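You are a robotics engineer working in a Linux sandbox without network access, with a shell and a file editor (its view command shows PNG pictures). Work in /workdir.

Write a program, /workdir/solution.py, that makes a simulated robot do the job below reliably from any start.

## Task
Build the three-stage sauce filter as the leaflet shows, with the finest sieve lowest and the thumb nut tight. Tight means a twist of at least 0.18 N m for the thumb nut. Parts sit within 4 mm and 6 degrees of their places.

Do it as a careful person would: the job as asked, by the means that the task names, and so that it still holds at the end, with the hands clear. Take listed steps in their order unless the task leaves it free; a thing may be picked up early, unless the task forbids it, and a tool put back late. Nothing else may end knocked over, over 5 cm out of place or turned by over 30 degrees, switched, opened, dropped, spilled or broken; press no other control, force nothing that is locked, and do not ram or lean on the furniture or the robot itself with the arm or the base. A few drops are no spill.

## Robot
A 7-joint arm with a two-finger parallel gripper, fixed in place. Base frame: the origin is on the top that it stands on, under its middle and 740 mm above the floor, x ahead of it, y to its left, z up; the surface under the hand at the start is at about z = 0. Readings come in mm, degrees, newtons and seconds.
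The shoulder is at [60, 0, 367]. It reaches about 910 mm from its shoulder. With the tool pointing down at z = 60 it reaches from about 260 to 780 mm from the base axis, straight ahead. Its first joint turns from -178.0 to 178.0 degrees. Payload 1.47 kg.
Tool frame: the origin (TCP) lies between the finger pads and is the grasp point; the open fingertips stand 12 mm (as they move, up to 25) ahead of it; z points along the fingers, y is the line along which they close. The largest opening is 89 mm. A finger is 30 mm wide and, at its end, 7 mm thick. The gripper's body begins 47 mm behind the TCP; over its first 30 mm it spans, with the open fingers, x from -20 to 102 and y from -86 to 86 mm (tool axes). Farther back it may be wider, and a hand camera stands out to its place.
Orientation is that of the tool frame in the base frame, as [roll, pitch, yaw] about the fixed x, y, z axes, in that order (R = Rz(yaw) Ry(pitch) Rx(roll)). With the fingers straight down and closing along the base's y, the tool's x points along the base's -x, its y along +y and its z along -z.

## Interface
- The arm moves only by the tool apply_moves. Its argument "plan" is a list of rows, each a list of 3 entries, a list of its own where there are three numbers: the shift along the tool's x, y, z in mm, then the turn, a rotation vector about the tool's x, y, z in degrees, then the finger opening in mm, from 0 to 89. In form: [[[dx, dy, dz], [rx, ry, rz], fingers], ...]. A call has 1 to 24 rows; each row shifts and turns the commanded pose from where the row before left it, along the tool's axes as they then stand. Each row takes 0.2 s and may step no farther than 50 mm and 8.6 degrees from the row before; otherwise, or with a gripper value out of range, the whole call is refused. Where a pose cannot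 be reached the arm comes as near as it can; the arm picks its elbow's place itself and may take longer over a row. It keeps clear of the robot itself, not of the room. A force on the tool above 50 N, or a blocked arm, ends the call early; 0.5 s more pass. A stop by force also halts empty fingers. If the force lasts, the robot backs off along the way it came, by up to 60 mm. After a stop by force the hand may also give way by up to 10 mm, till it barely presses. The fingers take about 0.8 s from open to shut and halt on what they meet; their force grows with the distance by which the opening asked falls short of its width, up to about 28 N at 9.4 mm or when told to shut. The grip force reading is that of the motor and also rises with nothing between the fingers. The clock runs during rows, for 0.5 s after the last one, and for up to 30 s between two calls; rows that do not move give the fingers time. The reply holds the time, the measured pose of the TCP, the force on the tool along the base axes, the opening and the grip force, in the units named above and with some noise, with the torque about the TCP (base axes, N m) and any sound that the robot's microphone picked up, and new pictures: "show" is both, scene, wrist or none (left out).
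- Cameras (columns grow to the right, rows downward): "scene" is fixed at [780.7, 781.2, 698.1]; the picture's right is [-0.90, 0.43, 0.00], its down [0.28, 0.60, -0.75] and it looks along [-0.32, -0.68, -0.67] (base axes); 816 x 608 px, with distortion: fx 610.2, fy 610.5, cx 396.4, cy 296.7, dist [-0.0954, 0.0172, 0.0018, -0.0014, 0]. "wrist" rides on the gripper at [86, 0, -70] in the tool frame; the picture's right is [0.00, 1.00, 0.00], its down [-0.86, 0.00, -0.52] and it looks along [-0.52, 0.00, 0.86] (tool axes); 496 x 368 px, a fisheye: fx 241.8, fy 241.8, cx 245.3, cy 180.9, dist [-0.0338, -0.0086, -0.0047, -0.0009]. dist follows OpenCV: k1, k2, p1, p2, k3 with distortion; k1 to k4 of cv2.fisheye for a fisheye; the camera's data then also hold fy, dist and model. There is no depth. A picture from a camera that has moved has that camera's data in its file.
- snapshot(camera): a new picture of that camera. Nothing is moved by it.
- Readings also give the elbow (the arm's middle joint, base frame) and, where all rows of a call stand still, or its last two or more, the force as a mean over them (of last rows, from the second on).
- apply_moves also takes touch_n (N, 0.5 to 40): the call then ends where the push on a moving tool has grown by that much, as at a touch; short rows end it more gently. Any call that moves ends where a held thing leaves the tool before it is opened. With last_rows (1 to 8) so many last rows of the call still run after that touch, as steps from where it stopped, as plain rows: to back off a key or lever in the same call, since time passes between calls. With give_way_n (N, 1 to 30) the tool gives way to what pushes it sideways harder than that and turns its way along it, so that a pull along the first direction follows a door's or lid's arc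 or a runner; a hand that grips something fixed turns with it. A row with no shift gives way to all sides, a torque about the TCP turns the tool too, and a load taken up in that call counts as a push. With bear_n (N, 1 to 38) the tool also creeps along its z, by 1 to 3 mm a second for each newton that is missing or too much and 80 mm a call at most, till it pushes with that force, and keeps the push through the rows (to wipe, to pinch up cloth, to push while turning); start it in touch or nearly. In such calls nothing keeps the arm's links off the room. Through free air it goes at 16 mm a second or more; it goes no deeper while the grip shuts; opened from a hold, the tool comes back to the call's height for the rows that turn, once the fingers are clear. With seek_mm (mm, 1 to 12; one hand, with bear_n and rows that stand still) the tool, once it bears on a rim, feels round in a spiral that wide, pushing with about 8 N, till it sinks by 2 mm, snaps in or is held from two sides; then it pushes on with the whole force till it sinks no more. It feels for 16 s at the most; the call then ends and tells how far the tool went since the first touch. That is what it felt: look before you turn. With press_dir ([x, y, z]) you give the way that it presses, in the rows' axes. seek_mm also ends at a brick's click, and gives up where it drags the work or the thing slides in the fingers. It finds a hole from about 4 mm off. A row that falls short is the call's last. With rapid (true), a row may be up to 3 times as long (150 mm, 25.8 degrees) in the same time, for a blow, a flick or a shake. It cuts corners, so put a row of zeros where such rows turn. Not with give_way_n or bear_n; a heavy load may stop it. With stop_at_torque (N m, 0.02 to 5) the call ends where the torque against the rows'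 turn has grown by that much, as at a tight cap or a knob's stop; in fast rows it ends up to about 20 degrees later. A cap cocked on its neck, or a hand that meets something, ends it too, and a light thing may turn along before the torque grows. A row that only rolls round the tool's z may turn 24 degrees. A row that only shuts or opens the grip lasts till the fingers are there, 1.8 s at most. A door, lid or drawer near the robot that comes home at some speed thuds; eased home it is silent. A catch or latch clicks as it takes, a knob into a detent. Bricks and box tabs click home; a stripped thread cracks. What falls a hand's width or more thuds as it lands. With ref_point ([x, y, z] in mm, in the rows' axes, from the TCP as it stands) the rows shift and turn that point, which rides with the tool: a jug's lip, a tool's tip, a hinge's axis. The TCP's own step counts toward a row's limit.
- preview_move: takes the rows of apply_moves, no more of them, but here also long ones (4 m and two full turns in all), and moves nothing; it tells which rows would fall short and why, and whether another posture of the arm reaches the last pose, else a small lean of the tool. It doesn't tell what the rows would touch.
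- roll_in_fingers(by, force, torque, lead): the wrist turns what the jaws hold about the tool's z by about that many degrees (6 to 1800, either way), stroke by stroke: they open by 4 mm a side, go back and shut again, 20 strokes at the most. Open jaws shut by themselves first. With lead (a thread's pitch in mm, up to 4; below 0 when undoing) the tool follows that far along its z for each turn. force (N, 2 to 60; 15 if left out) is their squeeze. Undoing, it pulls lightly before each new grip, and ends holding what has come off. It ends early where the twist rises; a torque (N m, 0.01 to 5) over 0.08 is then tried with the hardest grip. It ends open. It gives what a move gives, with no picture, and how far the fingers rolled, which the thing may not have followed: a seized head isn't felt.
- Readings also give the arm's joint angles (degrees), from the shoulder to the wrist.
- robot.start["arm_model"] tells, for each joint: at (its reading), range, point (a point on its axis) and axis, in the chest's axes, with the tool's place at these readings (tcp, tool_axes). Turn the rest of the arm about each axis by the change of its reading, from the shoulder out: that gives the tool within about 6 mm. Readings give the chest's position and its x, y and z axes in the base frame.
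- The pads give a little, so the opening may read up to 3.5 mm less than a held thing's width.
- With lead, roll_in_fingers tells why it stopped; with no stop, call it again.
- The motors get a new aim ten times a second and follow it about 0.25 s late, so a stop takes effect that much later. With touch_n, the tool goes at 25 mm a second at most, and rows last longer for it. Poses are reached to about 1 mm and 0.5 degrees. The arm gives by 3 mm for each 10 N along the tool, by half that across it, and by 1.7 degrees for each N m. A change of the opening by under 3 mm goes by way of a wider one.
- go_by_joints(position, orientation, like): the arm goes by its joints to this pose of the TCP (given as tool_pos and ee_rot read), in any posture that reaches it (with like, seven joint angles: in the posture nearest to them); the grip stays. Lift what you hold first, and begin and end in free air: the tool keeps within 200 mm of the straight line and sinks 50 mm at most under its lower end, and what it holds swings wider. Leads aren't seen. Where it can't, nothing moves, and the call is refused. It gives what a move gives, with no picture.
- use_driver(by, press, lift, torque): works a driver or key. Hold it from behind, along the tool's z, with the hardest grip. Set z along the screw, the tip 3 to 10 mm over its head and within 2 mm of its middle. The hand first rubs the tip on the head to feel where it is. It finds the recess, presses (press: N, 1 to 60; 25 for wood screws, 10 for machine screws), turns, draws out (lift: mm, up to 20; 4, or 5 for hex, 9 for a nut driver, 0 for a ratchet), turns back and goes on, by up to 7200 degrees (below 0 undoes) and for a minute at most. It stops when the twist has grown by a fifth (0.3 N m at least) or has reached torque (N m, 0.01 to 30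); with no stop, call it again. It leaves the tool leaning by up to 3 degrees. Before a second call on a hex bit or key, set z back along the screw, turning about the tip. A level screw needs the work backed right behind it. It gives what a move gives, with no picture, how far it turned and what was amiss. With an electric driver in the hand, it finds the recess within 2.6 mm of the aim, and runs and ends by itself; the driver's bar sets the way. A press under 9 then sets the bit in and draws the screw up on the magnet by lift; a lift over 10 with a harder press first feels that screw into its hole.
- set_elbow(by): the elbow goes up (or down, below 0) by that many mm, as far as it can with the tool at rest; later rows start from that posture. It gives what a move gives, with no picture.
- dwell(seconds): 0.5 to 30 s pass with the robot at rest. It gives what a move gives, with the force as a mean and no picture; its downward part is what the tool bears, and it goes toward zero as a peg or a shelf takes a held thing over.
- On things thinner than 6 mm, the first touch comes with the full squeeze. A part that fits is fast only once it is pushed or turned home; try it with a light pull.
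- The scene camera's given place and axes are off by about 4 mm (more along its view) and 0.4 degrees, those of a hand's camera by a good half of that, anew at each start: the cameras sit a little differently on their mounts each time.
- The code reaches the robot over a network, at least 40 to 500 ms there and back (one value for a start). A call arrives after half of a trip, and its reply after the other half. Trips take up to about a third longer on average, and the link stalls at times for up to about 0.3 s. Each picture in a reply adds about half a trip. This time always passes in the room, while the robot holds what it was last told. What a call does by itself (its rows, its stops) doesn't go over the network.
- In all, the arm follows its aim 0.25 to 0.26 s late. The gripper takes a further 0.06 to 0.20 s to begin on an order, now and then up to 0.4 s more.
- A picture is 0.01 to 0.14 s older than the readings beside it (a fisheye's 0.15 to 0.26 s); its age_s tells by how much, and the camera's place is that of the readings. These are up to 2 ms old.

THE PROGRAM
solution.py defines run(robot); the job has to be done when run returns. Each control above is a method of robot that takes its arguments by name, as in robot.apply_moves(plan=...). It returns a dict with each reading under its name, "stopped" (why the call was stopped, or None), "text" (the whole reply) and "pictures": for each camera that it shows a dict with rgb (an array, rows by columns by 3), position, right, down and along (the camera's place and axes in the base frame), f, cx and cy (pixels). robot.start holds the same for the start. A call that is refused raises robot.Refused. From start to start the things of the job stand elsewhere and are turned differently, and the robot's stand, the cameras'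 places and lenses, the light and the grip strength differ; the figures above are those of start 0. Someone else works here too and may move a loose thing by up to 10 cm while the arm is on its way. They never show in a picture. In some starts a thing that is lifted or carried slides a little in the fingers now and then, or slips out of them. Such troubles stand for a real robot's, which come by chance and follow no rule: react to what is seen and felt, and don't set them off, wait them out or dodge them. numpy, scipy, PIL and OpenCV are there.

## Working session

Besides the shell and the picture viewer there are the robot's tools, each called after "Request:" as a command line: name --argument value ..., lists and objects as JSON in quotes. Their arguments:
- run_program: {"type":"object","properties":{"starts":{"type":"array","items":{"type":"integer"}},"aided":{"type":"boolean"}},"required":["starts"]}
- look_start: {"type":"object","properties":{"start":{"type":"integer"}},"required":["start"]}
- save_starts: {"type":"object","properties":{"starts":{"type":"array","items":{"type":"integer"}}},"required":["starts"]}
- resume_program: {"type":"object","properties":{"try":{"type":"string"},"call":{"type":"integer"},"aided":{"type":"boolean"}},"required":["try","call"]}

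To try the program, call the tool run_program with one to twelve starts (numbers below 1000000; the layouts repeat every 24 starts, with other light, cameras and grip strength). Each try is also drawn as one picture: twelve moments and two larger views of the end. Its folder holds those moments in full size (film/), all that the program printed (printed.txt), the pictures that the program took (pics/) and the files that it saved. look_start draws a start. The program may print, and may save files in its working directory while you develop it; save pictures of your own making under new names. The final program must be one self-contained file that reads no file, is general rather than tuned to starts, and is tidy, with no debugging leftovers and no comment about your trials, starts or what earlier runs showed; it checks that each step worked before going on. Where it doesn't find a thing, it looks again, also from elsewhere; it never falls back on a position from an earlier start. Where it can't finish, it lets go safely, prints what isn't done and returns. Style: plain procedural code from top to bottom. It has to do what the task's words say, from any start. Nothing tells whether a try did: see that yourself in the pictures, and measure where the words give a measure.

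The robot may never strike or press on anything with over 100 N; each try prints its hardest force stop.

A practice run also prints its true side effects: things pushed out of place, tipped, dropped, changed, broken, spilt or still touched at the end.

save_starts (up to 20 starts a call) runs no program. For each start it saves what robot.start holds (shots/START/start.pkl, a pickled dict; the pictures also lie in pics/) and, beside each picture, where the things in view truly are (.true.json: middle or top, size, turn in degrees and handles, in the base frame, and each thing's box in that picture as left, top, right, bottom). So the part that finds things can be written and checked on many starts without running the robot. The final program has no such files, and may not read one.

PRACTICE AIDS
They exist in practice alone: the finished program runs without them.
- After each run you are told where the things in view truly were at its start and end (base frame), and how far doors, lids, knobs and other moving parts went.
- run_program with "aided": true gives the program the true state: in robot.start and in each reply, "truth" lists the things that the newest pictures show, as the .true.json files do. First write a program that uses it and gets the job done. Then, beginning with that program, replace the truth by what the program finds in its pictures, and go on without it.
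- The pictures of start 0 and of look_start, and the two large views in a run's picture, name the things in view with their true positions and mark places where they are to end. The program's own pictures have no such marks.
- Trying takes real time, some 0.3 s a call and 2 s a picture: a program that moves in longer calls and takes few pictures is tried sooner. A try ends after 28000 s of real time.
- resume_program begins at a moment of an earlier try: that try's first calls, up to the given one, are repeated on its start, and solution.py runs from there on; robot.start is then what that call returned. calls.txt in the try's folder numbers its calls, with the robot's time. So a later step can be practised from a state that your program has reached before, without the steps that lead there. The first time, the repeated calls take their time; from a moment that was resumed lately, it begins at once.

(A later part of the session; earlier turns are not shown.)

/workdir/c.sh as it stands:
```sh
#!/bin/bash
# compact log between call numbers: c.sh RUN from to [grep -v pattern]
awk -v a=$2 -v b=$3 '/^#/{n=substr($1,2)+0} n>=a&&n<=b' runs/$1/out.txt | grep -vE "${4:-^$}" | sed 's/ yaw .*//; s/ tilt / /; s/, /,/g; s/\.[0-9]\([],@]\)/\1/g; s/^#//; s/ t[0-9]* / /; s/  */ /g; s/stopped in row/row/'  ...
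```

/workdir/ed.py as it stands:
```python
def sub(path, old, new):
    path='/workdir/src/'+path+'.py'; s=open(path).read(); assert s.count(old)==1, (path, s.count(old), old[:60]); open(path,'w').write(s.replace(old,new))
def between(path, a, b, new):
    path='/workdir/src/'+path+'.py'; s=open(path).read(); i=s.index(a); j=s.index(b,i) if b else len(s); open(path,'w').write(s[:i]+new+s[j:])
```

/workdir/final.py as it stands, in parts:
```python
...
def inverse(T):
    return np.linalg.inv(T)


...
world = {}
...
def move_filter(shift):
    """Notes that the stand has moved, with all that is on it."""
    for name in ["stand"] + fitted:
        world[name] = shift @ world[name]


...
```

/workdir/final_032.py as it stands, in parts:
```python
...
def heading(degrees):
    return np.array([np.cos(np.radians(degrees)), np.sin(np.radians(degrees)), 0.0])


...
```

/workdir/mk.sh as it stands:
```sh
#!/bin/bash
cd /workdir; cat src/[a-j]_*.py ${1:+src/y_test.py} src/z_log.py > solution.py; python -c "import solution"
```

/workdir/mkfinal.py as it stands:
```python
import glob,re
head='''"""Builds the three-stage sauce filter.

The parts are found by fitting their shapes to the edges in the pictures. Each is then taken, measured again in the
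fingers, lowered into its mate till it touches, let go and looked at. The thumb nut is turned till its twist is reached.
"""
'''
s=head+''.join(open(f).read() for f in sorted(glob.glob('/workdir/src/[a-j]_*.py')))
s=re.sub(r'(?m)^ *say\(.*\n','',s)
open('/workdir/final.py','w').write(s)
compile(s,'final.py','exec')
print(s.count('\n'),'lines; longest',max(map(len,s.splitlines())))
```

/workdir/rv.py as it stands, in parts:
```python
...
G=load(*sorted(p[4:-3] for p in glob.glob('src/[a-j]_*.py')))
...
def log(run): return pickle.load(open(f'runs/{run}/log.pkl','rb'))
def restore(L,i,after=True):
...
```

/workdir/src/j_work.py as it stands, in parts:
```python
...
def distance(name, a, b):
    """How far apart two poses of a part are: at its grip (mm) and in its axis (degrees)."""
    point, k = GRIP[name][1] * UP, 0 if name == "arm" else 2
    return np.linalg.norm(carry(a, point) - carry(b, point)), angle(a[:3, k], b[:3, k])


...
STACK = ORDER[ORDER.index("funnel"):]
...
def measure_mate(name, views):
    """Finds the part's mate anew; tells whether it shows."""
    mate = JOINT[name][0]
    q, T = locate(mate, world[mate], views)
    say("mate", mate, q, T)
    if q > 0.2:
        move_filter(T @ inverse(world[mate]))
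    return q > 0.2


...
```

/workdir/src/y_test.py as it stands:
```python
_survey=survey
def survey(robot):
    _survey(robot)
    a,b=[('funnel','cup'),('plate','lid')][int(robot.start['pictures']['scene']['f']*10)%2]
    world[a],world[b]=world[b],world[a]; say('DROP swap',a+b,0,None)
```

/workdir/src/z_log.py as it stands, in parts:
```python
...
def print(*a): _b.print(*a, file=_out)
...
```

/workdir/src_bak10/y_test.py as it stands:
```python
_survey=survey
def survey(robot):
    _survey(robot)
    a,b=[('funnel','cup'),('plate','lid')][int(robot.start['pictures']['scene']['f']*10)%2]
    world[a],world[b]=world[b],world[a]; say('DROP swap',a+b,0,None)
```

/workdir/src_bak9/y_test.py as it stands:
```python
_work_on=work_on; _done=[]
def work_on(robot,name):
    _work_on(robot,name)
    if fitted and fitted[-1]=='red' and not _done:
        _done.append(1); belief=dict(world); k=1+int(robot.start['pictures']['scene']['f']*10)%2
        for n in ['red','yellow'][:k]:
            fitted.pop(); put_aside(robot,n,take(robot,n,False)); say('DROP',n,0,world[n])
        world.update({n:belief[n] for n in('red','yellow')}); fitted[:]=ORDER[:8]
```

Request:
run_program --starts '[225,226,227,228,229,230,231,232,233,234,235,236]'

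```text
start 225: the program ran to its end; ended at 614 s after 196 calls; force stops 0; side effects: none; picture: runs/032_start225/film.png
truly, at the start (base frame, mm): sieve stand middle [506.0, 157.0, 65.0], turned -140.0 degrees; catch jar middle [679.0, 439.0, 42.0], turned -135.0 degrees; long sleeve middle [615.0, 375.0, 51.0], turned -135.0 degrees; ring arm middle [785.0, 331.0, 23.0], turned 47.0 degrees; steel funnel middle [654.0, 190.0, 26.0], turned 134.0 degrees; fine blue sieve middle [205.0, -38.0, 23.0], turned -138.0 degrees; medium yellow sieve middle [390.0, 73.0, 23.0], turned 177.0 degrees; coarse red sieve middle [255.0, 31.0, 23.0], turned -40.0 degrees; feed cup middle [369.0, -119.0, 27.0], turned -34.0 degrees; splash plate middle [340.0, -23.0, 26.0], turned -159.0 degrees; feed cup lid middle [448.0, -15.0, 24.0], turned -26.0 degrees; thumb nut middle [588.0, 236.0, 22.0], turned -46.0 degrees; sieve board middle [311.0, -17.0, 5.0], turned -138.0 degrees; funnel board middle [650.0, 333.0, 23.0], turned -135.0 degrees
truly, at the end (base frame, mm): sieve stand middle [507.0, 157.0, 65.0], turned -141.0 degrees; catch jar middle [488.0, 181.0, 45.0], turned 100.0 degrees; long sleeve middle [541.0, 116.0, 54.0], turned -140.0 degrees; ring arm middle [508.0, 157.0, 108.0], turned -141.0 degrees; steel funnel middle [488.0, 180.0, 95.0], turned 128.0 degrees; fine blue sieve middle [489.0, 180.0, 126.0], turned -98.0 degrees; medium yellow sieve middle [489.0, 181.0, 144.0], turned -173.0 degrees; coarse red sieve middle [488.0, 181.0, 162.0], turned -32.0 degrees; feed cup middle [488.0, 181.0, 189.0], turned 7.0 degrees; feed cup lid middle [488.0, 180.0, 217.0], turned -1.0 degrees; thumb nut middle [540.0, 116.0, 132.0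], turned -3.0 degrees; filter leaflet middle [694.0, -3.0, 133.0], turned -132.0 degrees; funnel board middle [650.0, 333.0, 23.0], turned -135.0 degrees; sieve board middle [311.0, -17.0, 5.0], turned -138.0 degrees
The cup slipped out of the fingers.
The filter is built and the thumb nut is tight.

start 226: the program ran to its end; ended at 689 s after 248 calls; force stops 0; side effects: none; picture: runs/032_start226/film.png
truly, at the start (base frame, mm): sieve stand middle [483.0, -147.0, 65.0], turned -45.0 degrees; catch jar middle [199.0, 70.0, 42.0], turned -47.0 degrees; long sleeve middle [428.0, -107.0, 24.0], turned 41.0 degrees; ring arm middle [300.0, 149.0, 23.0], turned 40.0 degrees; steel funnel middle [378.0, 63.0, 36.0], turned -42.0 degrees; fine blue sieve middle [670.0, -430.0, 23.0], turned -45.0 degrees; medium yellow sieve middle [539.0, -299.0, 23.0], turned -45.0 degrees; coarse red sieve middle [604.0, -364.0, 23.0], turned -45.0 degrees; feed cup middle [785.0, -310.0, 28.0], turned 1.0 degrees; splash plate middle [698.0, -261.0, 26.0], turned 83.0 degrees; feed cup lid middle [628.0, -168.0, 21.0], turned 20.0 degrees; thumb nut middle [466.0, -27.0, 15.0], turned -135.0 degrees; funnel board middle [304.0, 37.0, 23.0], turned -47.0 degrees; sieve board middle [643.0, -325.0, 5.0], turned -45.0 degrees
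truly, at the end (base frame, mm): sieve stand middle [482.0, -146.0, 65.0], turned -45.0 degrees; catch jar middle [462.0, -168.0, 45.0], turned -118.0 degrees; long sleeve middle [520.0, -110.0, 54.0], turned -45.0 degrees; ring arm middle [483.0, -146.0, 108.0], turned -45.0 degrees; steel funnel middle [461.0, -168.0, 95.0], turned -88.0 degrees; fine blue sieve middle [462.0, -168.0, 126.0], turned -44.0 degrees; medium yellow sieve middle [462.0, -168.0, 144.0], turned -15.0 degrees; coarse red sieve middle [461.0, -167.0, 162.0], turned -44.0 degrees; feed cup middle [462.0, -167.0, 189.0], turned 128.0 degrees; feed cup lid middle [462.0, -165.0, 217.0], turned 128.0 degrees; thumb nut middle [520.0, -109.0, 132.0], turned 98.0 degrees; filter leaflet middle [700.0, 28.0, 133.0], turned -44.0 degrees; sieve board middle [643.0, -325.0, 5.0], turned -45.0 degrees; funnel board middle [304.0, 37.0, 23.0], turned -47.0 degrees
The filter is built and the thumb nut is tight.

start 227: the program ran to its end; ended at 667 s after 221 calls; force stops 0; side effects: none; picture: runs/032_start227/film.png
truly, at the start (base frame, mm): sieve stand middle [490.0, 225.0, 65.0], turned -135.0 degrees; catch jar middle [679.0, 509.0, 42.0], turned -135.0 degrees; long sleeve middle [524.0, 244.0, 26.0], turned 151.0 degrees; ring arm middle [712.0, 404.0, 23.0], turned 135.0 degrees; steel funnel middle [551.0, 382.0, 38.0], turned -135.0 degrees; fine blue sieve middle [223.0, 52.0, 23.0], turned -136.0 degrees; medium yellow sieve middle [257.0, 206.0, 13.0], turned -86.0 degrees; coarse red sieve middle [290.0, 117.0, 23.0], turned -136.0 degrees; feed cup middle [328.0, -22.0, 32.0], turned 7.0 degrees; splash plate middle [427.0, 46.0, 26.0], turned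 -174.0 degrees; feed cup lid middle [388.0, 150.0, 24.0], turned -77.0 degrees; thumb nut middle [631.0, 232.0, 12.0], turned 48.0 degrees; filter leaflet middle [659.0, 11.0, 133.0], turned -131.0 degrees; sieve board middle [328.0, 77.0, 5.0], turned -136.0 degrees
truly, at the end (base frame, mm): sieve stand middle [490.0, 225.0, 65.0], turned -135.0 degrees; catch jar middle [469.0, 247.0, 45.0], turned 89.0 degrees; long sleeve middle [526.0, 186.0, 54.0], turned 10.0 degrees; ring arm middle [490.0, 224.0, 108.0], turned -135.0 degrees; steel funnel middle [471.0, 247.0, 95.0], turned -164.0 degrees; fine blue sieve middle [470.0, 247.0, 126.0], turned -109.0 degrees; medium yellow sieve middle [471.0, 247.0, 144.0], turned -115.0 degrees; coarse red sieve middle [470.0, 247.0, 162.0], turned -121.0 degrees; feed cup middle [469.0, 246.0, 189.0], turned 52.0 degrees; feed cup lid middle [469.0, 246.0, 217.0], turned -48.0 degrees; thumb nut middle [527.0, 187.0, 132.0], turned -144.0 degrees; filter leaflet middle [659.0, 11.0, 133.0], turned -131.0 degrees; sieve board middle [328.0, 77.0, 5.0], turned -136.0 degrees; funnel board middle [650.0, 403.0, 23.0], turned -135.0 degrees
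The sleeve slipped out of the fingers.
The filter is built and the thumb nut is tight.

start 228: the program ran to its end; ended at 533 s after 187 calls; force stops 0; side effects: none; picture: runs/032_start228/film.png
truly, at the start (base frame, mm): sieve stand middle [510.0, 142.0, 65.0], turned -119.0 degrees; catch jar middle [679.0, 439.0, 42.0], turned -135.0 degrees; long sleeve middle [615.0, 375.0, 51.0], turned -135.0 degrees; ring arm middle [712.0, 333.0, 23.0], turned 135.0 degrees; steel funnel middle [551.0, 311.0, 38.0], turned -135.0 degrees; fine blue sieve middle [205.0, -37.0, 23.0], turned -141.0 degrees; medium yellow sieve middle [349.0, 81.0, 23.0], turned -141.0 degrees; coarse red sieve middle [286.0, 0.0, 23.0], turned -42.0 degrees; feed cup middle [273.0, -154.0, 32.0], turned 122.0 degrees; splash plate middle [318.0, -81.0, 26.0], turned 71.0 degrees; feed cup lid middle [420.0, -28.0, 24.0], turned -136.0 degrees; thumb nut middle [701.0, 223.0, 12.0], turned 37.0 degrees; filter leaflet middle [666.0, -36.0, 133.0], turned -132.0 degrees; sieve board middle [312.0, -20.0, 5.0], turned -141.0 degrees
truly, at the end (base frame, mm): sieve stand middle [510.0, 142.0, 65.0], turned -120.0 degrees; catch jar middle [484.0, 158.0, 45.0], turned 75.0 degrees; long sleeve middle [556.0, 116.0, 54.0], turned -151.0 degrees; ring arm middle [511.0, 141.0, 108.0], turned -120.0 degrees; steel funnel middle [485.0, 157.0, 95.0], turned -151.0 degrees; fine blue sieve middle [485.0, 158.0, 126.0], turned -111.0 degrees; medium yellow sieve middle [486.0, 158.0, 144.0], turned -111.0 degrees; coarse red sieve middle [487.0, 158.0, 162.0], turned -27.0 degrees; feed cup middle [487.0, 159.0, 189.0], turned -179.0 degrees; feed cup lid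 middle [487.0, 159.0, 217.0], turned -107.0 degrees; thumb nut middle [556.0, 115.0, 132.0], turned -72.0 degrees; filter leaflet middle [666.0, -36.0, 133.0], turned -132.0 degrees; funnel board middle [650.0, 333.0, 23.0], turned -135.0 degrees; sieve board middle [312.0, -20.0, 5.0], turned -141.0 degrees
The filter is built and the thumb nut is tight.

start 229: the program ran to its end; ended at 617 s after 205 calls; force stops 0; side effects: none; picture: runs/032_start229/film.png
truly, at the start (base frame, mm): sieve stand middle [499.0, -132.0, 65.0], turned 137.0 degrees; catch jar middle [201.0, 56.0, 42.0], turned -42.0 degrees; long sleeve middle [409.0, -131.0, 24.0], turned -132.0 degrees; ring arm middle [271.0, 191.0, 23.0], turned -166.0 degrees; steel funnel middle [336.0, -64.0, 38.0], turned -42.0 degrees; fine blue sieve middle [706.0, -257.0, 23.0], turned -40.0 degrees; medium yellow sieve middle [539.0, -299.0, 23.0], turned -45.0 degrees; coarse red sieve middle [720.0, -361.0, 23.0], turned -37.0 degrees; feed cup middle [807.0, -294.0, 22.0], turned 167.0 degrees; splash plate middle [493.0, -374.0, 16.0], turned 49.0 degrees; feed cup lid middle [624.0, -187.0, 24.0], turned 66.0 degrees; thumb nut middle [423.0, 45.0, 22.0], turned 65.0 degrees; filter leaflet middle [697.0, 30.0, 133.0], turned -40.0 degrees; funnel board middle [308.0, 34.0, 23.0], turned -42.0 degrees; sieve board middle [643.0, -325.0, 5.0], turned -45.0 degrees
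truly, at the end (base frame, mm): sieve stand middle [498.0, -133.0, 65.0], turned 136.0 degrees; catch jar middle [519.0, -111.0, 45.0], turned -86.0 degrees; long sleeve middle [461.0, -170.0, 54.0], turned -4.0 degrees; ring arm middle [497.0, -134.0, 108.0], turned 135.0 degrees; steel funnel middle [518.0, -112.0, 95.0], turned -39.0 degrees; fine blue sieve middle [517.0, -113.0, 126.0], turned -25.0 degrees; medium yellow sieve middle [518.0, -113.0, 144.0], turned -39.0 degrees; coarse red sieve middle [518.0, -113.0, 162.0], turned -19.0 degrees; feed cup middle [518.0, -113.0, 189.0], turned -61.0 degrees; feed cup lid middle [517.0, -112.0, 217.0], turned 67.0 degrees; thumb nut middle [461.0, -171.0, 132.0], turned 62.0 degrees; filter leaflet middle [697.0, 30.0, 133.0], turned -40.0 degrees; sieve board middle [643.0, -325.0, 5.0], turned -45.0 degrees; funnel board middle [308.0, 34.0, 23.0], turned -42.0 degrees
The yellow slipped out of the fingers.
The filter is built and the thumb nut is tight.

start 230: the program ran to its end; ended at 575 s after 195 calls; force stops 0; side effects: none; picture: runs/032_start230/film.png
truly, at the start (base frame, mm): sieve stand middle [502.0, 131.0, 65.0], turned -124.0 degrees; catch jar middle [716.0, 237.0, 38.0], turned 5.0 degrees; long sleeve middle [615.0, 375.0, 51.0], turned -135.0 degrees; ring arm middle [799.0, 299.0, 20.0], turned 59.0 degrees; steel funnel middle [551.0, 311.0, 38.0], turned -135.0 degrees; fine blue sieve middle [252.0, -86.0, 23.0], turned -29.0 degrees; medium yellow sieve middle [457.0, -12.0, 19.0], turned -152.0 degrees; coarse red sieve middle [272.0, 32.0, 23.0], turned -135.0 degrees; feed cup middle [364.0, -134.0, 22.0], turned -150.0 degrees; splash plate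 middle [371.0, 50.0, 26.0], turned 62.0 degrees; feed cup lid middle [246.0, 129.0, 14.0], turned 18.0 degrees; thumb nut middle [607.0, 199.0, 22.0], turned -37.0 degrees; filter leaflet middle [706.0, -4.0, 133.0], turned -133.0 degrees; sieve board middle [311.0, -7.0, 5.0], turned -135.0 degrees
truly, at the end (base frame, mm): sieve stand middle [502.0, 131.0, 65.0], turned -124.0 degrees; catch jar middle [477.0, 147.0, 45.0], turned 17.0 degrees; long sleeve middle [546.0, 101.0, 54.0], turned -169.0 degrees; ring arm middle [503.0, 130.0, 108.0], turned -124.0 degrees; steel funnel middle [478.0, 148.0, 95.0], turned -168.0 degrees; fine blue sieve middle [478.0, 148.0, 126.0], turned 12.0 degrees; medium yellow sieve middle [479.0, 148.0, 144.0], turned -149.0 degrees; coarse red sieve middle [478.0, 149.0, 162.0], turned -138.0 degrees; feed cup middle [477.0, 149.0, 189.0], turned -108.0 degrees; feed cup lid middle [478.0, 148.0, 217.0], turned 30.0 degrees; thumb nut middle [546.0, 102.0, 132.0], turned -22.0 degrees; filter leaflet middle [706.0, -4.0, 133.0], turned -133.0 degrees; sieve board middle [311.0, -7.0, 5.0], turned -135.0 degrees; funnel board middle [650.0, 333.0, 23.0], turned -135.0 degrees
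The filter is built and the thumb nut is tight.

start 231: the program ran to its end; ended at 571 s after 194 calls; force stops 0; side effects: none; picture: runs/032_start231/film.png
truly, at the start (base frame, mm): sieve stand middle [501.0, 171.0, 65.0], turned -135.0 degrees; catch jar middle [679.0, 439.0, 42.0], turned -135.0 degrees; long sleeve middle [698.0, 206.0, 41.0], turned -175.0 degrees; ring arm middle [712.0, 333.0, 23.0], turned 135.0 degrees; steel funnel middle [551.0, 311.0, 38.0], turned -135.0 degrees; fine blue sieve middle [206.0, -34.0, 23.0], turned -135.0 degrees; medium yellow sieve middle [338.0, 98.0, 23.0], turned -135.0 degrees; coarse red sieve middle [267.0, 42.0, 23.0], turned -148.0 degrees; feed cup middle [337.0, -145.0, 27.0], turned -113.0 degrees; splash plate middle [369.0, -37.0, 26.0], turned -170.0 degrees; feed cup lid middle [466.0, 3.0, 21.0], turned -36.0 degrees; thumb nut middle [757.0, 256.0, 12.0], turned 147.0 degrees
truly, at the end (base frame, mm): sieve stand middle [501.0, 169.0, 65.0], turned -136.0 degrees; catch jar middle [481.0, 192.0, 45.0], turned 104.0 degrees; long sleeve middle [537.0, 131.0, 54.0], turned 168.0 degrees; ring arm middle [501.0, 169.0, 108.0], turned -136.0 degrees; steel funnel middle [479.0, 191.0, 95.0], turned -135.0 degrees; fine blue sieve middle [479.0, 192.0, 126.0], turned -106.0 degrees; medium yellow sieve middle [480.0, 192.0, 144.0], turned -150.0 degrees; coarse red sieve middle [480.0, 191.0, 162.0], turned -148.0 degrees; feed cup middle [479.0, 191.0, 189.0], turned -62.0 degrees; feed cup lid middle [479.0, 191.0, 217.0], turned 26.0 degrees; thumb nut middle [537.0, 132.0, 132.0], turned -95.0 degrees; filter leaflet middle [657.0, -30.0, 133.0], turned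 -137.0 degrees; funnel board middle [650.0, 333.0, 23.0], turned -135.0 degrees; sieve board middle [311.0, -7.0, 5.0], turned -135.0 degrees
The filter is built and the thumb nut is tight.

start 232: the program ran to its end; ended at 703 s after 210 calls; force stops 0; side effects: none; picture: runs/032_start232/film.png
truly, at the start (base frame, mm): sieve stand middle [404.0, 70.0, 65.0], turned -136.0 degrees; catch jar middle [602.0, 368.0, 42.0], turned -134.0 degrees; long sleeve middle [481.0, 89.0, 24.0], turned 134.0 degrees; ring arm middle [724.0, 257.0, 20.0], turned 165.0 degrees; steel funnel middle [476.0, 239.0, 38.0], turned -134.0 degrees; fine blue sieve middle [316.0, -203.0, 13.0], turned -137.0 degrees; medium yellow sieve middle [267.0, 27.0, 23.0], turned -135.0 degrees; coarse red sieve middle [191.0, -41.0, 23.0], turned -107.0 degrees; feed cup middle [201.0, -201.0, 32.0], turned 133.0 degrees; splash plate middle [260.0, -144.0, 26.0], turned 155.0 degrees; feed cup lid middle [347.0, -66.0, 24.0], turned -59.0 degrees; thumb nut middle [566.0, 90.0, 12.0], turned 147.0 degrees; filter leaflet middle [597.0, -97.0, 133.0], turned -134.0 degrees; sieve board middle [240.0, -78.0, 5.0], turned -135.0 degrees
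truly, at the end (base frame, mm): sieve stand middle [404.0, 69.0, 65.0], turned -137.0 degrees; catch jar middle [383.0, 92.0, 45.0], turned -153.0 degrees; long sleeve middle [440.0, 31.0, 54.0], turned -106.0 degrees; ring arm middle [405.0, 69.0, 108.0], turned -137.0 degrees; steel funnel middle [383.0, 91.0, 95.0], turned -102.0 degrees; fine blue sieve middle [384.0, 92.0, 126.0], turned -78.0 degrees; medium yellow sieve middle [385.0, 91.0, 144.0], turned -122.0 degrees; coarse red sieve middle [385.0, 91.0, 162.0], turned -84.0 degrees; feed cup middle [385.0, 91.0, 189.0], turned -154.0 degrees; feed cup lid middle [385.0, 91.0, 217.0], turned -26.0 degrees; thumb nut middle [440.0, 31.0, 132.0], turned -4.0 degrees; filter leaflet middle [597.0, -97.0, 133.0], turned -134.0 degrees; sieve board middle [240.0, -78.0, 5.0], turned -135.0 degrees; funnel board middle [575.0, 261.0, 23.0], turned -134.0 degrees
The funnel slipped out of the fingers.
The filter is built and the thumb nut is tight.

start 233: the program ran to its end; ended at 619 s after 198 calls; force stops 0; side effects: none; picture: runs/032_start233/film.png
truly, at the start (base frame, mm): sieve stand middle [476.0, -130.0, 65.0], turned -42.0 degrees; catch jar middle [198.0, 42.0, 42.0], turned -45.0 degrees; long sleeve middle [373.0, 32.0, 51.0], turned 90.0 degrees; ring arm middle [325.0, 134.0, 23.0], turned -165.0 degrees; steel funnel middle [325.0, -85.0, 38.0], turned -45.0 degrees; fine blue sieve middle [670.0, -430.0, 23.0], turned -45.0 degrees; medium yellow sieve middle [530.0, -255.0, 23.0], turned -29.0 degrees; coarse red sieve middle [570.0, -396.0, 21.0], turned -6.0 degrees; feed cup middle [788.0, -308.0, 27.0], turned 69.0 degrees; splash plate middle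 [680.0, -286.0, 26.0], turned -60.0 degrees; feed cup lid middle [633.0, -164.0, 20.0], turned -126.0 degrees; thumb nut middle [439.0, -8.0, 22.0], turned 84.0 degrees; filter leaflet middle [640.0, 77.0, 133.0], turned -43.0 degrees; funnel board middle [304.0, 14.0, 23.0], turned -45.0 degrees
truly, at the end (base frame, mm): sieve stand middle [475.0, -127.0, 65.0], turned -43.0 degrees; catch jar middle [454.0, -149.0, 45.0], turned -102.0 degrees; long sleeve middle [511.0, -89.0, 54.0], turned 92.0 degrees; ring arm middle [475.0, -127.0, 108.0], turned -43.0 degrees; steel funnel middle [454.0, -148.0, 95.0], turned -26.0 degrees; fine blue sieve middle [454.0, -148.0, 126.0], turned -37.0 degrees; medium yellow sieve middle [453.0, -147.0, 144.0], turned 4.0 degrees; coarse red sieve middle [453.0, -147.0, 162.0], turned -5.0 degrees; feed cup middle [452.0, -146.0, 189.0], turned 166.0 degrees; feed cup lid middle [452.0, -145.0, 217.0], turned -111.0 degrees; thumb nut middle [511.0, -89.0, 132.0], turned -43.0 degrees; filter leaflet middle [640.0, 77.0, 133.0], turned -43.0 degrees; funnel board middle [304.0, 14.0, 23.0], turned -45.0 degrees; sieve board middle [643.0, -325.0, 5.0], turned -45.0 degrees
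The filter is built and the thumb nut is tight.

start 234: the program ran to its end; ended at 537 s after 186 calls; force stops 0; side effects: none; picture: runs/032_start234/film.png
truly, at the start (base frame, mm): sieve stand middle [454.0, 125.0, 65.0], turned -139.0 degrees; catch jar middle [665.0, 392.0, 42.0], turned -137.0 degrees; long sleeve middle [567.0, 84.0, 41.0], turned -43.0 degrees; ring arm middle [762.0, 295.0, 23.0], turned -32.0 degrees; steel funnel middle [533.0, 269.0, 38.0], turned -137.0 degrees; fine blue sieve middle [171.0, -69.0, 23.0], turned -135.0 degrees; medium yellow sieve middle [356.0, 43.0, 23.0], turned -85.0 degrees; coarse red sieve middle [259.0, -10.0, 23.0], turned 153.0 degrees; feed cup middle [233.0, -218.0, 28.0], turned 114.0 degrees; splash plate middle [284.0, -116.0, 26.0], turned -70.0 degrees; feed cup lid middle [400.0, -47.0, 24.0], turned -114.0 degrees; thumb nut middle [597.0, 132.0, 22.0], turned -30.0 degrees; sieve board middle [276.0, -42.0, 5.0], turned -135.0 degrees
truly, at the end (base frame, mm): sieve stand middle [454.0, 123.0, 65.0], turned -140.0 degrees; catch jar middle [434.0, 147.0, 45.0], turned 128.0 degrees; long sleeve middle [487.0, 82.0, 54.0], turned -33.0 degrees; ring arm middle [454.0, 122.0, 108.0], turned -140.0 degrees; steel funnel middle [435.0, 145.0, 95.0], turned -157.0 degrees; fine blue sieve middle [435.0, 146.0, 126.0], turned -125.0 degrees; medium yellow sieve middle [436.0, 145.0, 144.0], turned -60.0 degrees; coarse red sieve middle [437.0, 146.0, 162.0], turned 163.0 degrees; feed cup middle [437.0, 146.0, 189.0], turned -172.0 degrees; feed cup lid middle [437.0, 146.0, 217.0], turned -89.0 degrees; thumb nut middle [487.0, 83.0, 132.0], turned 70.0 degrees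; filter leaflet middle [655.0, -87.0, 133.0], turned -134.0 degrees; funnel board middle [633.0, 287.0, 23.0], turned -137.0 degrees; sieve board middle [276.0, -42.0, 5.0], turned -135.0 degrees
The filter is built and the thumb nut is tight.

start 235: the program ran to its end; ended at 569 s after 191 calls; force stops 0; side effects: none; picture: runs/032_start235/film.png
truly, at the start (base frame, mm): sieve stand middle [463.0, 92.0, 65.0], turned -136.0 degrees; catch jar middle [643.0, 403.0, 42.0], turned -135.0 degrees; long sleeve middle [635.0, 197.0, 51.0], turned -134.0 degrees; ring arm middle [677.0, 298.0, 23.0], turned 135.0 degrees; steel funnel middle [732.0, 221.0, 26.0], turned -23.0 degrees; fine blue sieve middle [173.0, -81.0, 23.0], turned -140.0 degrees; medium yellow sieve middle [278.0, 57.0, 23.0], turned -80.0 degrees; coarse red sieve middle [285.0, -67.0, 23.0], turned 177.0 degrees; feed cup middle [234.0, -154.0, 32.0], turned -140.0 degrees; splash plate middle [282.0, -225.0, 16.0], turned 97.0 degrees; feed cup lid middle [376.0, -34.0, 24.0], turned -140.0 degrees; thumb nut middle [561.0, 134.0, 15.0], turned 56.0 degrees; filter leaflet middle [628.0, -95.0, 133.0], turned -131.0 degrees; sieve board middle [279.0, -63.0, 5.0], turned -140.0 degrees; funnel board middle [615.0, 297.0, 23.0], turned -135.0 degrees
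truly, at the end (base frame, mm): sieve stand middle [462.0, 89.0, 65.0], turned -139.0 degrees; catch jar middle [442.0, 113.0, 45.0], turned 146.0 degrees; long sleeve middle [497.0, 49.0, 54.0], turned 175.0 degrees; ring arm middle [462.0, 88.0, 108.0], turned -139.0 degrees; steel funnel middle [442.0, 112.0, 95.0], turned -41.0 degrees; fine blue sieve middle [443.0, 112.0, 126.0], turned -128.0 degrees; medium yellow sieve middle [443.0, 112.0, 144.0], turned -68.0 degrees; coarse red sieve middle [442.0, 112.0, 162.0], turned -156.0 degrees; feed cup middle [441.0, 111.0, 189.0], turned -83.0 degrees; feed cup lid middle [442.0, 111.0, 217.0], turned -98.0 degrees; thumb nut middle [497.0, 50.0, 132.0], turned 118.0 degrees; filter leaflet middle [628.0, -95.0, 133.0], turned -131.0 degrees; sieve board middle [279.0, -63.0, 5.0], turned -140.0 degrees; funnel board middle [615.0, 297.0, 23.0], turned -135.0 degrees
The filter is built and the thumb nut is tight.

start 236: the program ran to its end; ended at 524 s after 186 calls; force stops 0; side effects: none; picture: runs/032_start236/film.png
truly, at the start (base frame, mm): sieve stand middle [478.0, 221.0, 65.0], turned -139.0 degrees; catch jar middle [679.0, 509.0, 42.0], turned -135.0 degrees; long sleeve middle [615.0, 446.0, 51.0], turned -135.0 degrees; ring arm middle [788.0, 362.0, 18.0], turned 143.0 degrees; steel funnel middle [605.0, 282.0, 36.0], turned -167.0 degrees; fine blue sieve middle [192.0, 15.0, 23.0], turned -135.0 degrees; medium yellow sieve middle [324.0, 146.0, 23.0], turned -135.0 degrees; coarse red sieve middle [228.0, 117.0, 21.0], turned -73.0 degrees; feed cup middle [259.0, -53.0, 32.0], turned -135.0 degrees; splash plate middle [302.0, -133.0, 16.0], turned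 83.0 degrees; feed cup lid middle [334.0, 11.0, 24.0], turned 117.0 degrees; thumb nut middle [501.0, 80.0, 12.0], turned 45.0 degrees
truly, at the end (base frame, mm): sieve stand middle [478.0, 220.0, 65.0], turned -139.0 degrees; catch jar middle [458.0, 244.0, 45.0], turned 104.0 degrees; long sleeve middle [513.0, 180.0, 54.0], turned -138.0 degrees; ring arm middle [479.0, 220.0, 108.0], turned -140.0 degrees; steel funnel middle [458.0, 244.0, 95.0], turned -174.0 degrees; fine blue sieve middle [459.0, 244.0, 126.0], turned -126.0 degrees; medium yellow sieve middle [459.0, 245.0, 144.0], turned -157.0 degrees; coarse red sieve middle [460.0, 245.0, 162.0], turned -76.0 degrees; feed cup middle [460.0, 245.0, 189.0], turned -112.0 degrees; feed cup lid middle [461.0, 245.0, 217.0], turned 157.0 degrees; thumb nut middle [512.0, 180.0, 132.0], turned -10.0 degrees; filter leaflet middle [693.0, 34.0, 133.0], turned -137.0 degrees; funnel board middle [650.0, 403.0, 23.0], turned -135.0 degrees; sieve board middle [297.0, 41.0, 5.0], turned -135.0 degrees
The filter is built and the thumb nut is tight.
```

```bash
cd /workdir; cat > t76.py <<'E'
from rv import *
N={'funnel':'steel funnel','blue':'fine blue sieve','yellow':'medium yellow sieve','red':'coarse red sieve','cup':'feed cup','lid':'feed cup lid'}
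f=lambda v:'%+.1f,%+.1f'%tuple(v[:2])
for run in sys.argv[1:]:
    L=log(run); tr={}
    for l in L:
        for t in l[2].get('truth',()) or (): tr[t['name']]=t
    if not tr: continue
    st=tr['sieve stand']; axis=np.array(st['centre'])+30.3*heading(st['yaw']-90)
    print(run,'true-axis',' '.join(n[0]+f(np.array(tr[k]['centre'])-axis) for n,k in N.items()))
    out={};prev=0
    for i,l in enumerate(L[1:],1):
        n=len(l[3]['fitted'])
        if n>prev and n>=5:
            restore(L,i,False); nm=l[3]['fitted'][-1]; out[nm]=(G['seat']('funnel')[:3,3]-axis,G['world'][nm][:3,3]-axis)
        prev=n
    print('      believed ring',' '.join(n[0]+f(v[0]) for n,v in out.items()))
    print('      believed part',' '.join(n[0]+f(v[1]) for n,v in out.items()))
E
python t76.py $(cd runs; ls -d 031* 030_start3 026*); ./c.sh 030_start3 110 212 "route|track|search|close|plan|shut|free|touch" | cut -c1-2600
```

```text
026_start172 true-axis f+0.3,+1.0 b+1.3,+1.0 y+1.3,+1.0 r+0.3,+1.0 c+0.3,+0.0 l+0.3,+0.0
      believed ring f+0.1,+1.1 b+0.2,+1.3 y-0.7,+1.1 r-0.3,+0.7 c-0.2,+0.8 p-0.7,+0.9 l-0.7,+0.9
      believed part f+0.7,+0.7 b+0.4,+2.2 y+0.7,+1.6 r+0.2,+1.2 c-0.3,+1.0 p-1.3,+1.4 l-0.4,+0.8
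026_start2 true-axis f+0.9,+0.3 b-0.1,+0.3 y-0.1,+0.3 r+0.9,+0.3 c+0.9,-0.7 l-0.1,-1.7
      believed ring f+0.9,+0.8 b-0.9,-0.7 y-0.8,-0.8 r-0.8,-1.3 c-0.7,-1.1 p-1.1,-0.4 l-1.4,-0.4
      believed part f+0.8,+0.4 b+0.5,+1.9 y-1.2,+0.8 r-0.9,-0.3 c-0.1,-0.1 p-1.4,-1.0 l+0.4,-0.8
026_start7 true-axis f-0.9,+0.9 b+0.1,+1.9 y+0.1,+1.9 r+1.1,+1.9 c+1.1,+1.9 l+1.1,+1.9
      believed ring f-1.6,-1.1 b-0.3,+4.4 y+0.4,+3.7 r+0.9,+3.8 c+1.1,+3.8 p+0.4,+2.2 l+0.2,+2.2
      believed part f-0.8,-0.5 b-2.8,-0.0 y-1.4,+1.8 r+0.2,+2.9 c+1.5,+4.1 p-0.2,+2.4 l+0.2,+2.6
030_start3 true-axis f+2.4,-0.4 b+1.4,+0.6 y+2.4,+1.6 r+2.4,+0.6 c+2.4,+1.6 l+1.4,+1.6
      believed ring f+0.3,+0.1 b+0.1,-0.2 y+0.5,-0.2 r+0.6,-0.3 c+0.7,-0.5 p+0.1,-0.6 l+0.5,-0.6
      believed part f+0.6,+0.7 b+0.8,-0.6 y+0.2,+0.2 r+1.2,+0.5 c+1.2,-0.1 p+0.2,+0.0 l+1.2,+1.3
031_start1 true-axis f+2.0,+1.2 b+3.0,+1.2 y+2.0,+1.2 r+2.0,+0.2 c+2.0,+1.2 l+3.0,+1.2
      believed ring f+1.3,+1.5 b+1.1,+1.3 y+1.8,+1.4 r+1.7,+0.8 c+1.4,+0.3 p+1.2,+0.8 l+1.3,+1.2
      believed part f+1.6,+1.0 b+0.8,+1.9 y+2.1,+1.5 r+1.6,+0.4 c+1.2,+0.3 p-1.2,-0.5 l+1.7,+1.3
031_start215 true-axis f-0.5,-0.1 b-0.5,-0.1 y-1.5,-1.1 r-0.5,-1.1 c-0.5,-0.1 l+0.5,-0.1
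      believed ring f-0.8,-0.5 b-0.8,-0.4 y-0.4,-0.5 r-0.3,-0.9 c-0.1,-0.7 p+0.6,+0.6 l+0.6,+0.5
      believed part f-1.1,-0.0 b-1.1,-0.6 y-2.1,-0.7 r-1.9,-1.4 c-0.6,-1.6 p+3.1,-0.9 l+1.7,+0.1
031_start4 true-axis f-0.7,+0.0 b+0.3,+0.0 y+1.3,+0.0 r+1.3,+0.0 c+2.3,+0.0 l+1.3,+0.0
      believed ring f-0.3,+1.1 b+0.1,+0.8 y+0.2,+0.4 r+0.6,+0.0 c+0.4,+0.7 p+1.1,+0.8 l+1.1,+0.5
      believed part f-1.0,+0.3 b-0.1,+1.2 y+0.7,+0.6 r+1.0,+0.0 c+2.0,-0.8 p+1.9,-0.2 l+2.6,-0.0
113 grip yellow 0.44 [-0,-0,0] 0@-10|113 mate blue 0.39 [428,149,114] 0@153|114 grip yellow 0.40 [-0,0,0] 0@-14|114 mate blue 0.37 [428,149,114] 0@140|115 pushed yellow -0.13 [-0,-0,-0] 0@-92|116 eased yellow 1.71 [0,-0,63] 0@-92|119 level yellow 0.54 [1,0,0] 0@-89|128 grip red 0.35 [-0,-0,0] 0@-78|128 mate yellow 0.47 [428,150,132] 0@51|129 grip red 0.42 [-0,0,-0] 0@-116|129 mate yellow 0.45 [428,150,132] 0@102|130 pushed red -0.27 [-0,-0,-0] 0@33|133 level red 0.51 [-0,-0,0] 0@-0|142 grip cup 0.58 [0,0,-0] 0@-165|142 mate red 0.46 [428,150,150] 0@89|143 grip cup 0.65 [-0,0,-0] 0@162|143 mate red 0.40 [428,150,150] 0@52|144 pushed cup 0.05 [-0,-0,0] 0@-20|145 eased cup 1.59 [0,0,98] 0@-51|148 level cup 0.55 [-0,0,-0] 0@-135|169 ! None [('heard','thud')] [0,0,0]|171 hunt plate 0.32 [362,-49,12] 14@-120|182 find lid 0.56 [357,-52,9] 1@-79|182 find plate 0.47 [304,-69,9] 0@81|191 grip plate 0.41 [-0,-0,-2] 0@-102|191 mate cup 0.50 [428,149,167] 0@49|192 grip plate 0.42 [0,0,0] 0@-45|192 mate cup 0.52 [429,149,167] 0@75|193 pushed plate -0.30 [0,0,-0] 0@99|196 level plate 0.20 [1,0,-0] 0@21|196 mate cup 0.51 [428,150,167] 0@76|205 grip lid 0.47 [-0,-0,0] 0@-112|205 mate cup 0.53 [428,150,167] 0@78|206 grip lid 0.48 [-0,0,-0] 0@-137|206 mate cup 0.52 [428,150,167] 0@81|207 pushed lid 0.11 [-0,-1,0] 0@19|208 eased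 lid 2.16 [0,-1,134] 0@19|211 level lid 0.58 [1,-1,0] 0@-5|The filter is built and the thumb nut is tight.
```

```bash
cd /workdir && grep -E "(mate (funnel|arm)|pushed blue|sought blue|level (blue|funnel)|eased blue)" runs/026_start7/out.txt | cut -c1-64 | tail -12; python - <<'E'
from ed import *
sub('j_work','''    """Finds the part's mate anew; tells whether it shows."""''','''    """Finds the part's mate anew; tells whether it shows. The whole filter is taken to have moved with it,
    unless it is a loose part of the stack and only a little off."""''')
sub('j_work','''    if q > 0.2:
        move_filter(T @ inverse(world[mate]))
''','''    if q > 0.2 and mate in STACK and distance(mate, T, world[mate])[0] < 8:
        world[mate] = T
    elif q > 0.2:
        move_filter(T @ inverse(world[mate]))
''')
E
sed -n '/^def locate/,/^def still_to_go/p' src/j_work.py
```

```text
#63 t207 mate arm 0.37 [416.6, 177.8, 95.0] tilt 0.0@-39 yaw -41
#74 t374 mate arm 0.53 [414.9, 178.6, 95.0] tilt 0.0@-45 yaw -41
#83 t396 mate arm 0.51 [415.2, 178.0, 95.0] tilt 0.0@-41 yaw -41
#84 t400 mate arm 0.52 [415.4, 177.9, 95.0] tilt 0.0@-37 yaw -41
#88 t409 level funnel 0.42 [-0.1, 0.5, -0.0] tilt 0.0@63 yaw -0.
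#88 t409 mate arm 0.50 [415.2, 178.2, 95.0] tilt 0.0@-39 yaw -41
#97 t431 mate funnel 0.43 [478.2, 124.7, 69.0] tilt 0.0@5 yaw -4
#98 t434 mate funnel 0.33 [478.1, 124.3, 69.0] tilt 0.0@11 yaw -
#99 t437 pushed blue 0.76 [-0.0, 0.2, 0.8] tilt 0.1@-147 yaw 74.
#100 t438 eased blue 1.18 [-0.2, -0.1, 46.0] tilt 0.2@-149 yaw 7
#103 t443 level blue 0.42 [-1.1, -1.3, 0.0] tilt 0.0@57 yaw 0.0
#233 t716 level blue 0.39 [0.7, -5.9, 0.0] tilt 0.0@65 yaw 0.0
def locate(name, T, views):
    """Fits a level thing of known height to the views, from a pose that may be some millimetres off."""
    views = screened(name, T, views)
    guesses = [T, sweep(name, T, views, 21, 3)[1]]
    poses = [fit(FORM[name], guess, views, [3, 3, 0.01, 0.01, 0.01, 3], (4, 2.5, 1.5, 1.0, 0.7)) for guess in guesses]
    return max(((quality(name, T, views), T) for T in poses), key=lambda one: one[0])


def measure_mate(name, views):
    """Finds the part's mate anew; tells whether it shows. The whole filter is taken to have moved with it,
    unless it is a loose part of the stack and only a little off."""
    mate = JOINT[name][0]
    q, T = locate(mate, world[mate], views)
    say("mate", mate, q, T)
    if q > 0.2 and mate in STACK and distance(mate, T, world[mate])[0] < 8:
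        world[mate] = T
    elif q > 0.2:
        move_filter(T @ inverse(world[mate]))
    return q > 0.2


def still_to_go(name):
```

```bash
cd /workdir && ./mk.sh
```

```text
(no output)
```

Request:
run_program --starts '[233,228,236]' --aided true

```text
start 233: the program ran to its end; ended at 549 s after 179 calls; force stops 0; side effects: none; picture: runs/033_start233/film.png
truly, at the start (base frame, mm): sieve stand middle [476.0, -130.0, 65.0], turned -42.0 degrees; catch jar middle [198.0, 42.0, 42.0], turned -45.0 degrees; long sleeve middle [373.0, 32.0, 51.0], turned 90.0 degrees; ring arm middle [325.0, 134.0, 23.0], turned -165.0 degrees; steel funnel middle [325.0, -85.0, 38.0], turned -45.0 degrees; fine blue sieve middle [670.0, -430.0, 23.0], turned -45.0 degrees; medium yellow sieve middle [530.0, -255.0, 23.0], turned -29.0 degrees; coarse red sieve middle [570.0, -396.0, 21.0], turned -6.0 degrees; feed cup middle [788.0, -308.0, 27.0], turned 69.0 degrees; splash plate middle [680.0, -286.0, 26.0], turned -60.0 degrees; feed cup lid middle [633.0, -164.0, 20.0], turned -126.0 degrees; thumb nut middle [439.0, -8.0, 22.0], turned 84.0 degrees; filter leaflet middle [640.0, 77.0, 133.0], turned -43.0 degrees; funnel board middle [304.0, 14.0, 23.0], turned -45.0 degrees
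truly, at the end (base frame, mm): sieve stand middle [476.0, -130.0, 65.0], turned -42.0 degrees; catch jar middle [456.0, -151.0, 45.0], turned -102.0 degrees; long sleeve middle [511.0, -91.0, 54.0], turned 92.0 degrees; ring arm middle [476.0, -129.0, 108.0], turned -42.0 degrees; steel funnel middle [456.0, -151.0, 95.0], turned -28.0 degrees; fine blue sieve middle [455.0, -151.0, 126.0], turned -24.0 degrees; medium yellow sieve middle [454.0, -151.0, 144.0], turned -26.0 degrees; coarse red sieve middle [455.0, -151.0, 162.0], turned -22.0 degrees; feed cup middle [455.0, -152.0, 189.0], turned 172.0 degrees; feed cup lid middle [454.0, -151.0, 217.0], turned -140.0 degrees; thumb nut middle [511.0, -91.0, 132.0], turned -25.0 degrees; filter leaflet middle [640.0, 77.0, 133.0], turned -43.0 degrees; funnel board middle [304.0, 14.0, 23.0], turned -45.0 degrees; sieve board middle [643.0, -325.0, 5.0], turned -45.0 degrees
cpu 46.9 fitted 11 The filter is built and the thumb nut is tight.

start 228: the program ran to its end; ended at 535 s after 183 calls; force stops 0; side effects: none; picture: runs/033_start228/film.png
truly, at the start (base frame, mm): sieve stand middle [510.0, 142.0, 65.0], turned -119.0 degrees; catch jar middle [679.0, 439.0, 42.0], turned -135.0 degrees; long sleeve middle [615.0, 375.0, 51.0], turned -135.0 degrees; ring arm middle [712.0, 333.0, 23.0], turned 135.0 degrees; steel funnel middle [551.0, 311.0, 38.0], turned -135.0 degrees; fine blue sieve middle [205.0, -37.0, 23.0], turned -141.0 degrees; medium yellow sieve middle [349.0, 81.0, 23.0], turned -141.0 degrees; coarse red sieve middle [286.0, 0.0, 23.0], turned -42.0 degrees; feed cup middle [273.0, -154.0, 32.0], turned 122.0 degrees; splash plate middle [318.0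, -81.0, 26.0], turned 71.0 degrees; feed cup lid middle [420.0, -28.0, 24.0], turned -136.0 degrees; thumb nut middle [701.0, 223.0, 12.0], turned 37.0 degrees; filter leaflet middle [666.0, -36.0, 133.0], turned -132.0 degrees; sieve board middle [312.0, -20.0, 5.0], turned -141.0 degrees
truly, at the end (base frame, mm): sieve stand middle [510.0, 139.0, 65.0], turned -121.0 degrees; catch jar middle [483.0, 156.0, 45.0], turned 74.0 degrees; long sleeve middle [554.0, 112.0, 54.0], turned -153.0 degrees; ring arm middle [510.0, 139.0, 108.0], turned -121.0 degrees; steel funnel middle [485.0, 155.0, 95.0], turned -136.0 degrees; fine blue sieve middle [485.0, 156.0, 126.0], turned -112.0 degrees; medium yellow sieve middle [485.0, 156.0, 144.0], turned -111.0 degrees; coarse red sieve middle [485.0, 157.0, 162.0], turned -29.0 degrees; feed cup middle [486.0, 158.0, 189.0], turned 179.0 degrees; feed cup lid middle [486.0, 158.0, 217.0], turned -92.0 degrees; thumb nut middle [555.0, 112.0, 132.0], turned -69.0 degrees; filter leaflet middle [666.0, -36.0, 133.0], turned -132.0 degrees; funnel board middle [650.0, 333.0, 23.0], turned -135.0 degrees; sieve board middle [312.0, -20.0, 5.0], turned -141.0 degrees
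cpu 43.6 fitted 11 The filter is built and the thumb nut is tight.

start 236: the program ran to its end; ended at 551 s after 199 calls; force stops 0; side effects: none; picture: runs/033_start236/film.png
truly, at the start (base frame, mm): sieve stand middle [478.0, 221.0, 65.0], turned -139.0 degrees; catch jar middle [679.0, 509.0, 42.0], turned -135.0 degrees; long sleeve middle [615.0, 446.0, 51.0], turned -135.0 degrees; ring arm middle [788.0, 362.0, 18.0], turned 143.0 degrees; steel funnel middle [605.0, 282.0, 36.0], turned -167.0 degrees; fine blue sieve middle [192.0, 15.0, 23.0], turned -135.0 degrees; medium yellow sieve middle [324.0, 146.0, 23.0], turned -135.0 degrees; coarse red sieve middle [228.0, 117.0, 21.0], turned -73.0 degrees; feed cup middle [259.0, -53.0, 32.0], turned -135.0 degrees; splash plate middle [302.0, -133.0, 16.0], turned 83.0 degrees; feed cup lid middle [334.0, 11.0, 24.0], turned 117.0 degrees; thumb nut middle [501.0, 80.0, 12.0], turned 45.0 degrees
truly, at the end (base frame, mm): sieve stand middle [478.0, 220.0, 65.0], turned -140.0 degrees; catch jar middle [457.0, 244.0, 45.0], turned 96.0 degrees; long sleeve middle [511.0, 180.0, 54.0], turned -153.0 degrees; ring arm middle [478.0, 219.0, 108.0], turned -140.0 degrees; steel funnel middle [457.0, 242.0, 95.0], turned -158.0 degrees; fine blue sieve middle [457.0, 241.0, 126.0], turned -111.0 degrees; medium yellow sieve middle [457.0, 242.0, 144.0], turned -158.0 degrees; coarse red sieve middle [457.0, 243.0, 162.0], turned -86.0 degrees; feed cup middle [457.0, 244.0, 189.0], turned -114.0 degrees; feed cup lid middle [458.0, 244.0, 217.0], turned 113.0 degrees; thumb nut middle [512.0, 180.0, 132.0], turned -2.0 degrees; filter leaflet middle [693.0, 34.0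, 133.0], turned -137.0 degrees; funnel board middle [650.0, 403.0, 23.0], turned -135.0 degrees; sieve board middle [297.0, 41.0, 5.0], turned -135.0 degrees
cpu 51.6 fitted 11 The cup slipped out of the fingers.|The filter is built and the thumb nut is tight.
```

```bash
cd /workdir && python mkfinal.py && python chk.py && cp final.py solution.py && cp final.py final_034.py && wc -l solution.py && diff final_032.py final.py
```

```text
2044 lines; longest 129
unused globals ['run']
2044 solution.py
1789c1789,1790
<     """Finds the part's mate anew; tells whether it shows."""
---
>     """Finds the part's mate anew; tells whether it shows. The whole filter is taken to have moved with it,
>     unless it is a loose part of the stack and only a little off."""
1792c1793,1795
<     if q > 0.2:
---
>     if q > 0.2 and mate in STACK and distance(mate, T, world[mate])[0] < 8:
>         world[mate] = T
>     elif q > 0.2:
```

```bash
cd /workdir && python t76.py 033_start233 033_start228 033_start236 2>&1 | tail -60
```

```text
033_start233 true-axis f+0.3,+1.5 b-0.7,+1.5 y-1.7,+1.5 r-0.7,+1.5 c-0.7,+0.5 l-1.7,+1.5
      believed ring f-1.5,+1.2 b-1.5,+1.2 y-1.5,+1.2 r-1.5,+1.2 c-1.5,+1.2 p-1.5,+1.2 l-1.5,+1.2
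      believed part f-0.2,+2.0 b-1.0,+1.6 y-2.3,+1.9 r-2.0,+1.2 c-1.6,+0.6 p-1.2,-0.2 l-1.2,+0.3
033_start228 true-axis f+1.0,+0.4 b+1.0,+1.4 y+1.0,+1.4 r+1.0,+2.4 c+2.0,+3.4 l+2.0,+3.4
      believed ring f-0.1,+1.1 b-0.1,+1.1 y-0.1,+1.1 r-0.1,+1.1 c-0.1,+1.1 p-0.1,+1.1 l-0.1,+1.1
      believed part f+0.3,+0.6 b-0.2,+0.7 y+0.1,+1.1 r-0.4,+0.9 c+0.8,+1.9 p+0.2,+2.2 l+1.4,+3.1
033_start236 true-axis f-1.5,-1.2 b-1.5,-2.2 y-1.5,-1.2 r-1.5,-0.2 c-1.5,+0.8 l-0.5,+0.8
      believed ring f-1.1,+0.2 b-1.1,+0.2 y-1.1,+0.2 r-1.1,+0.2 c-1.1,+0.2 p-1.1,+0.2 l-1.1,+0.2
      believed part f-2.5,-0.3 b-1.7,-0.2 y-2.6,-1.5 r-1.7,-0.5 c-1.8,+0.6 p-1.6,+1.4 l-2.0,+0.7
```

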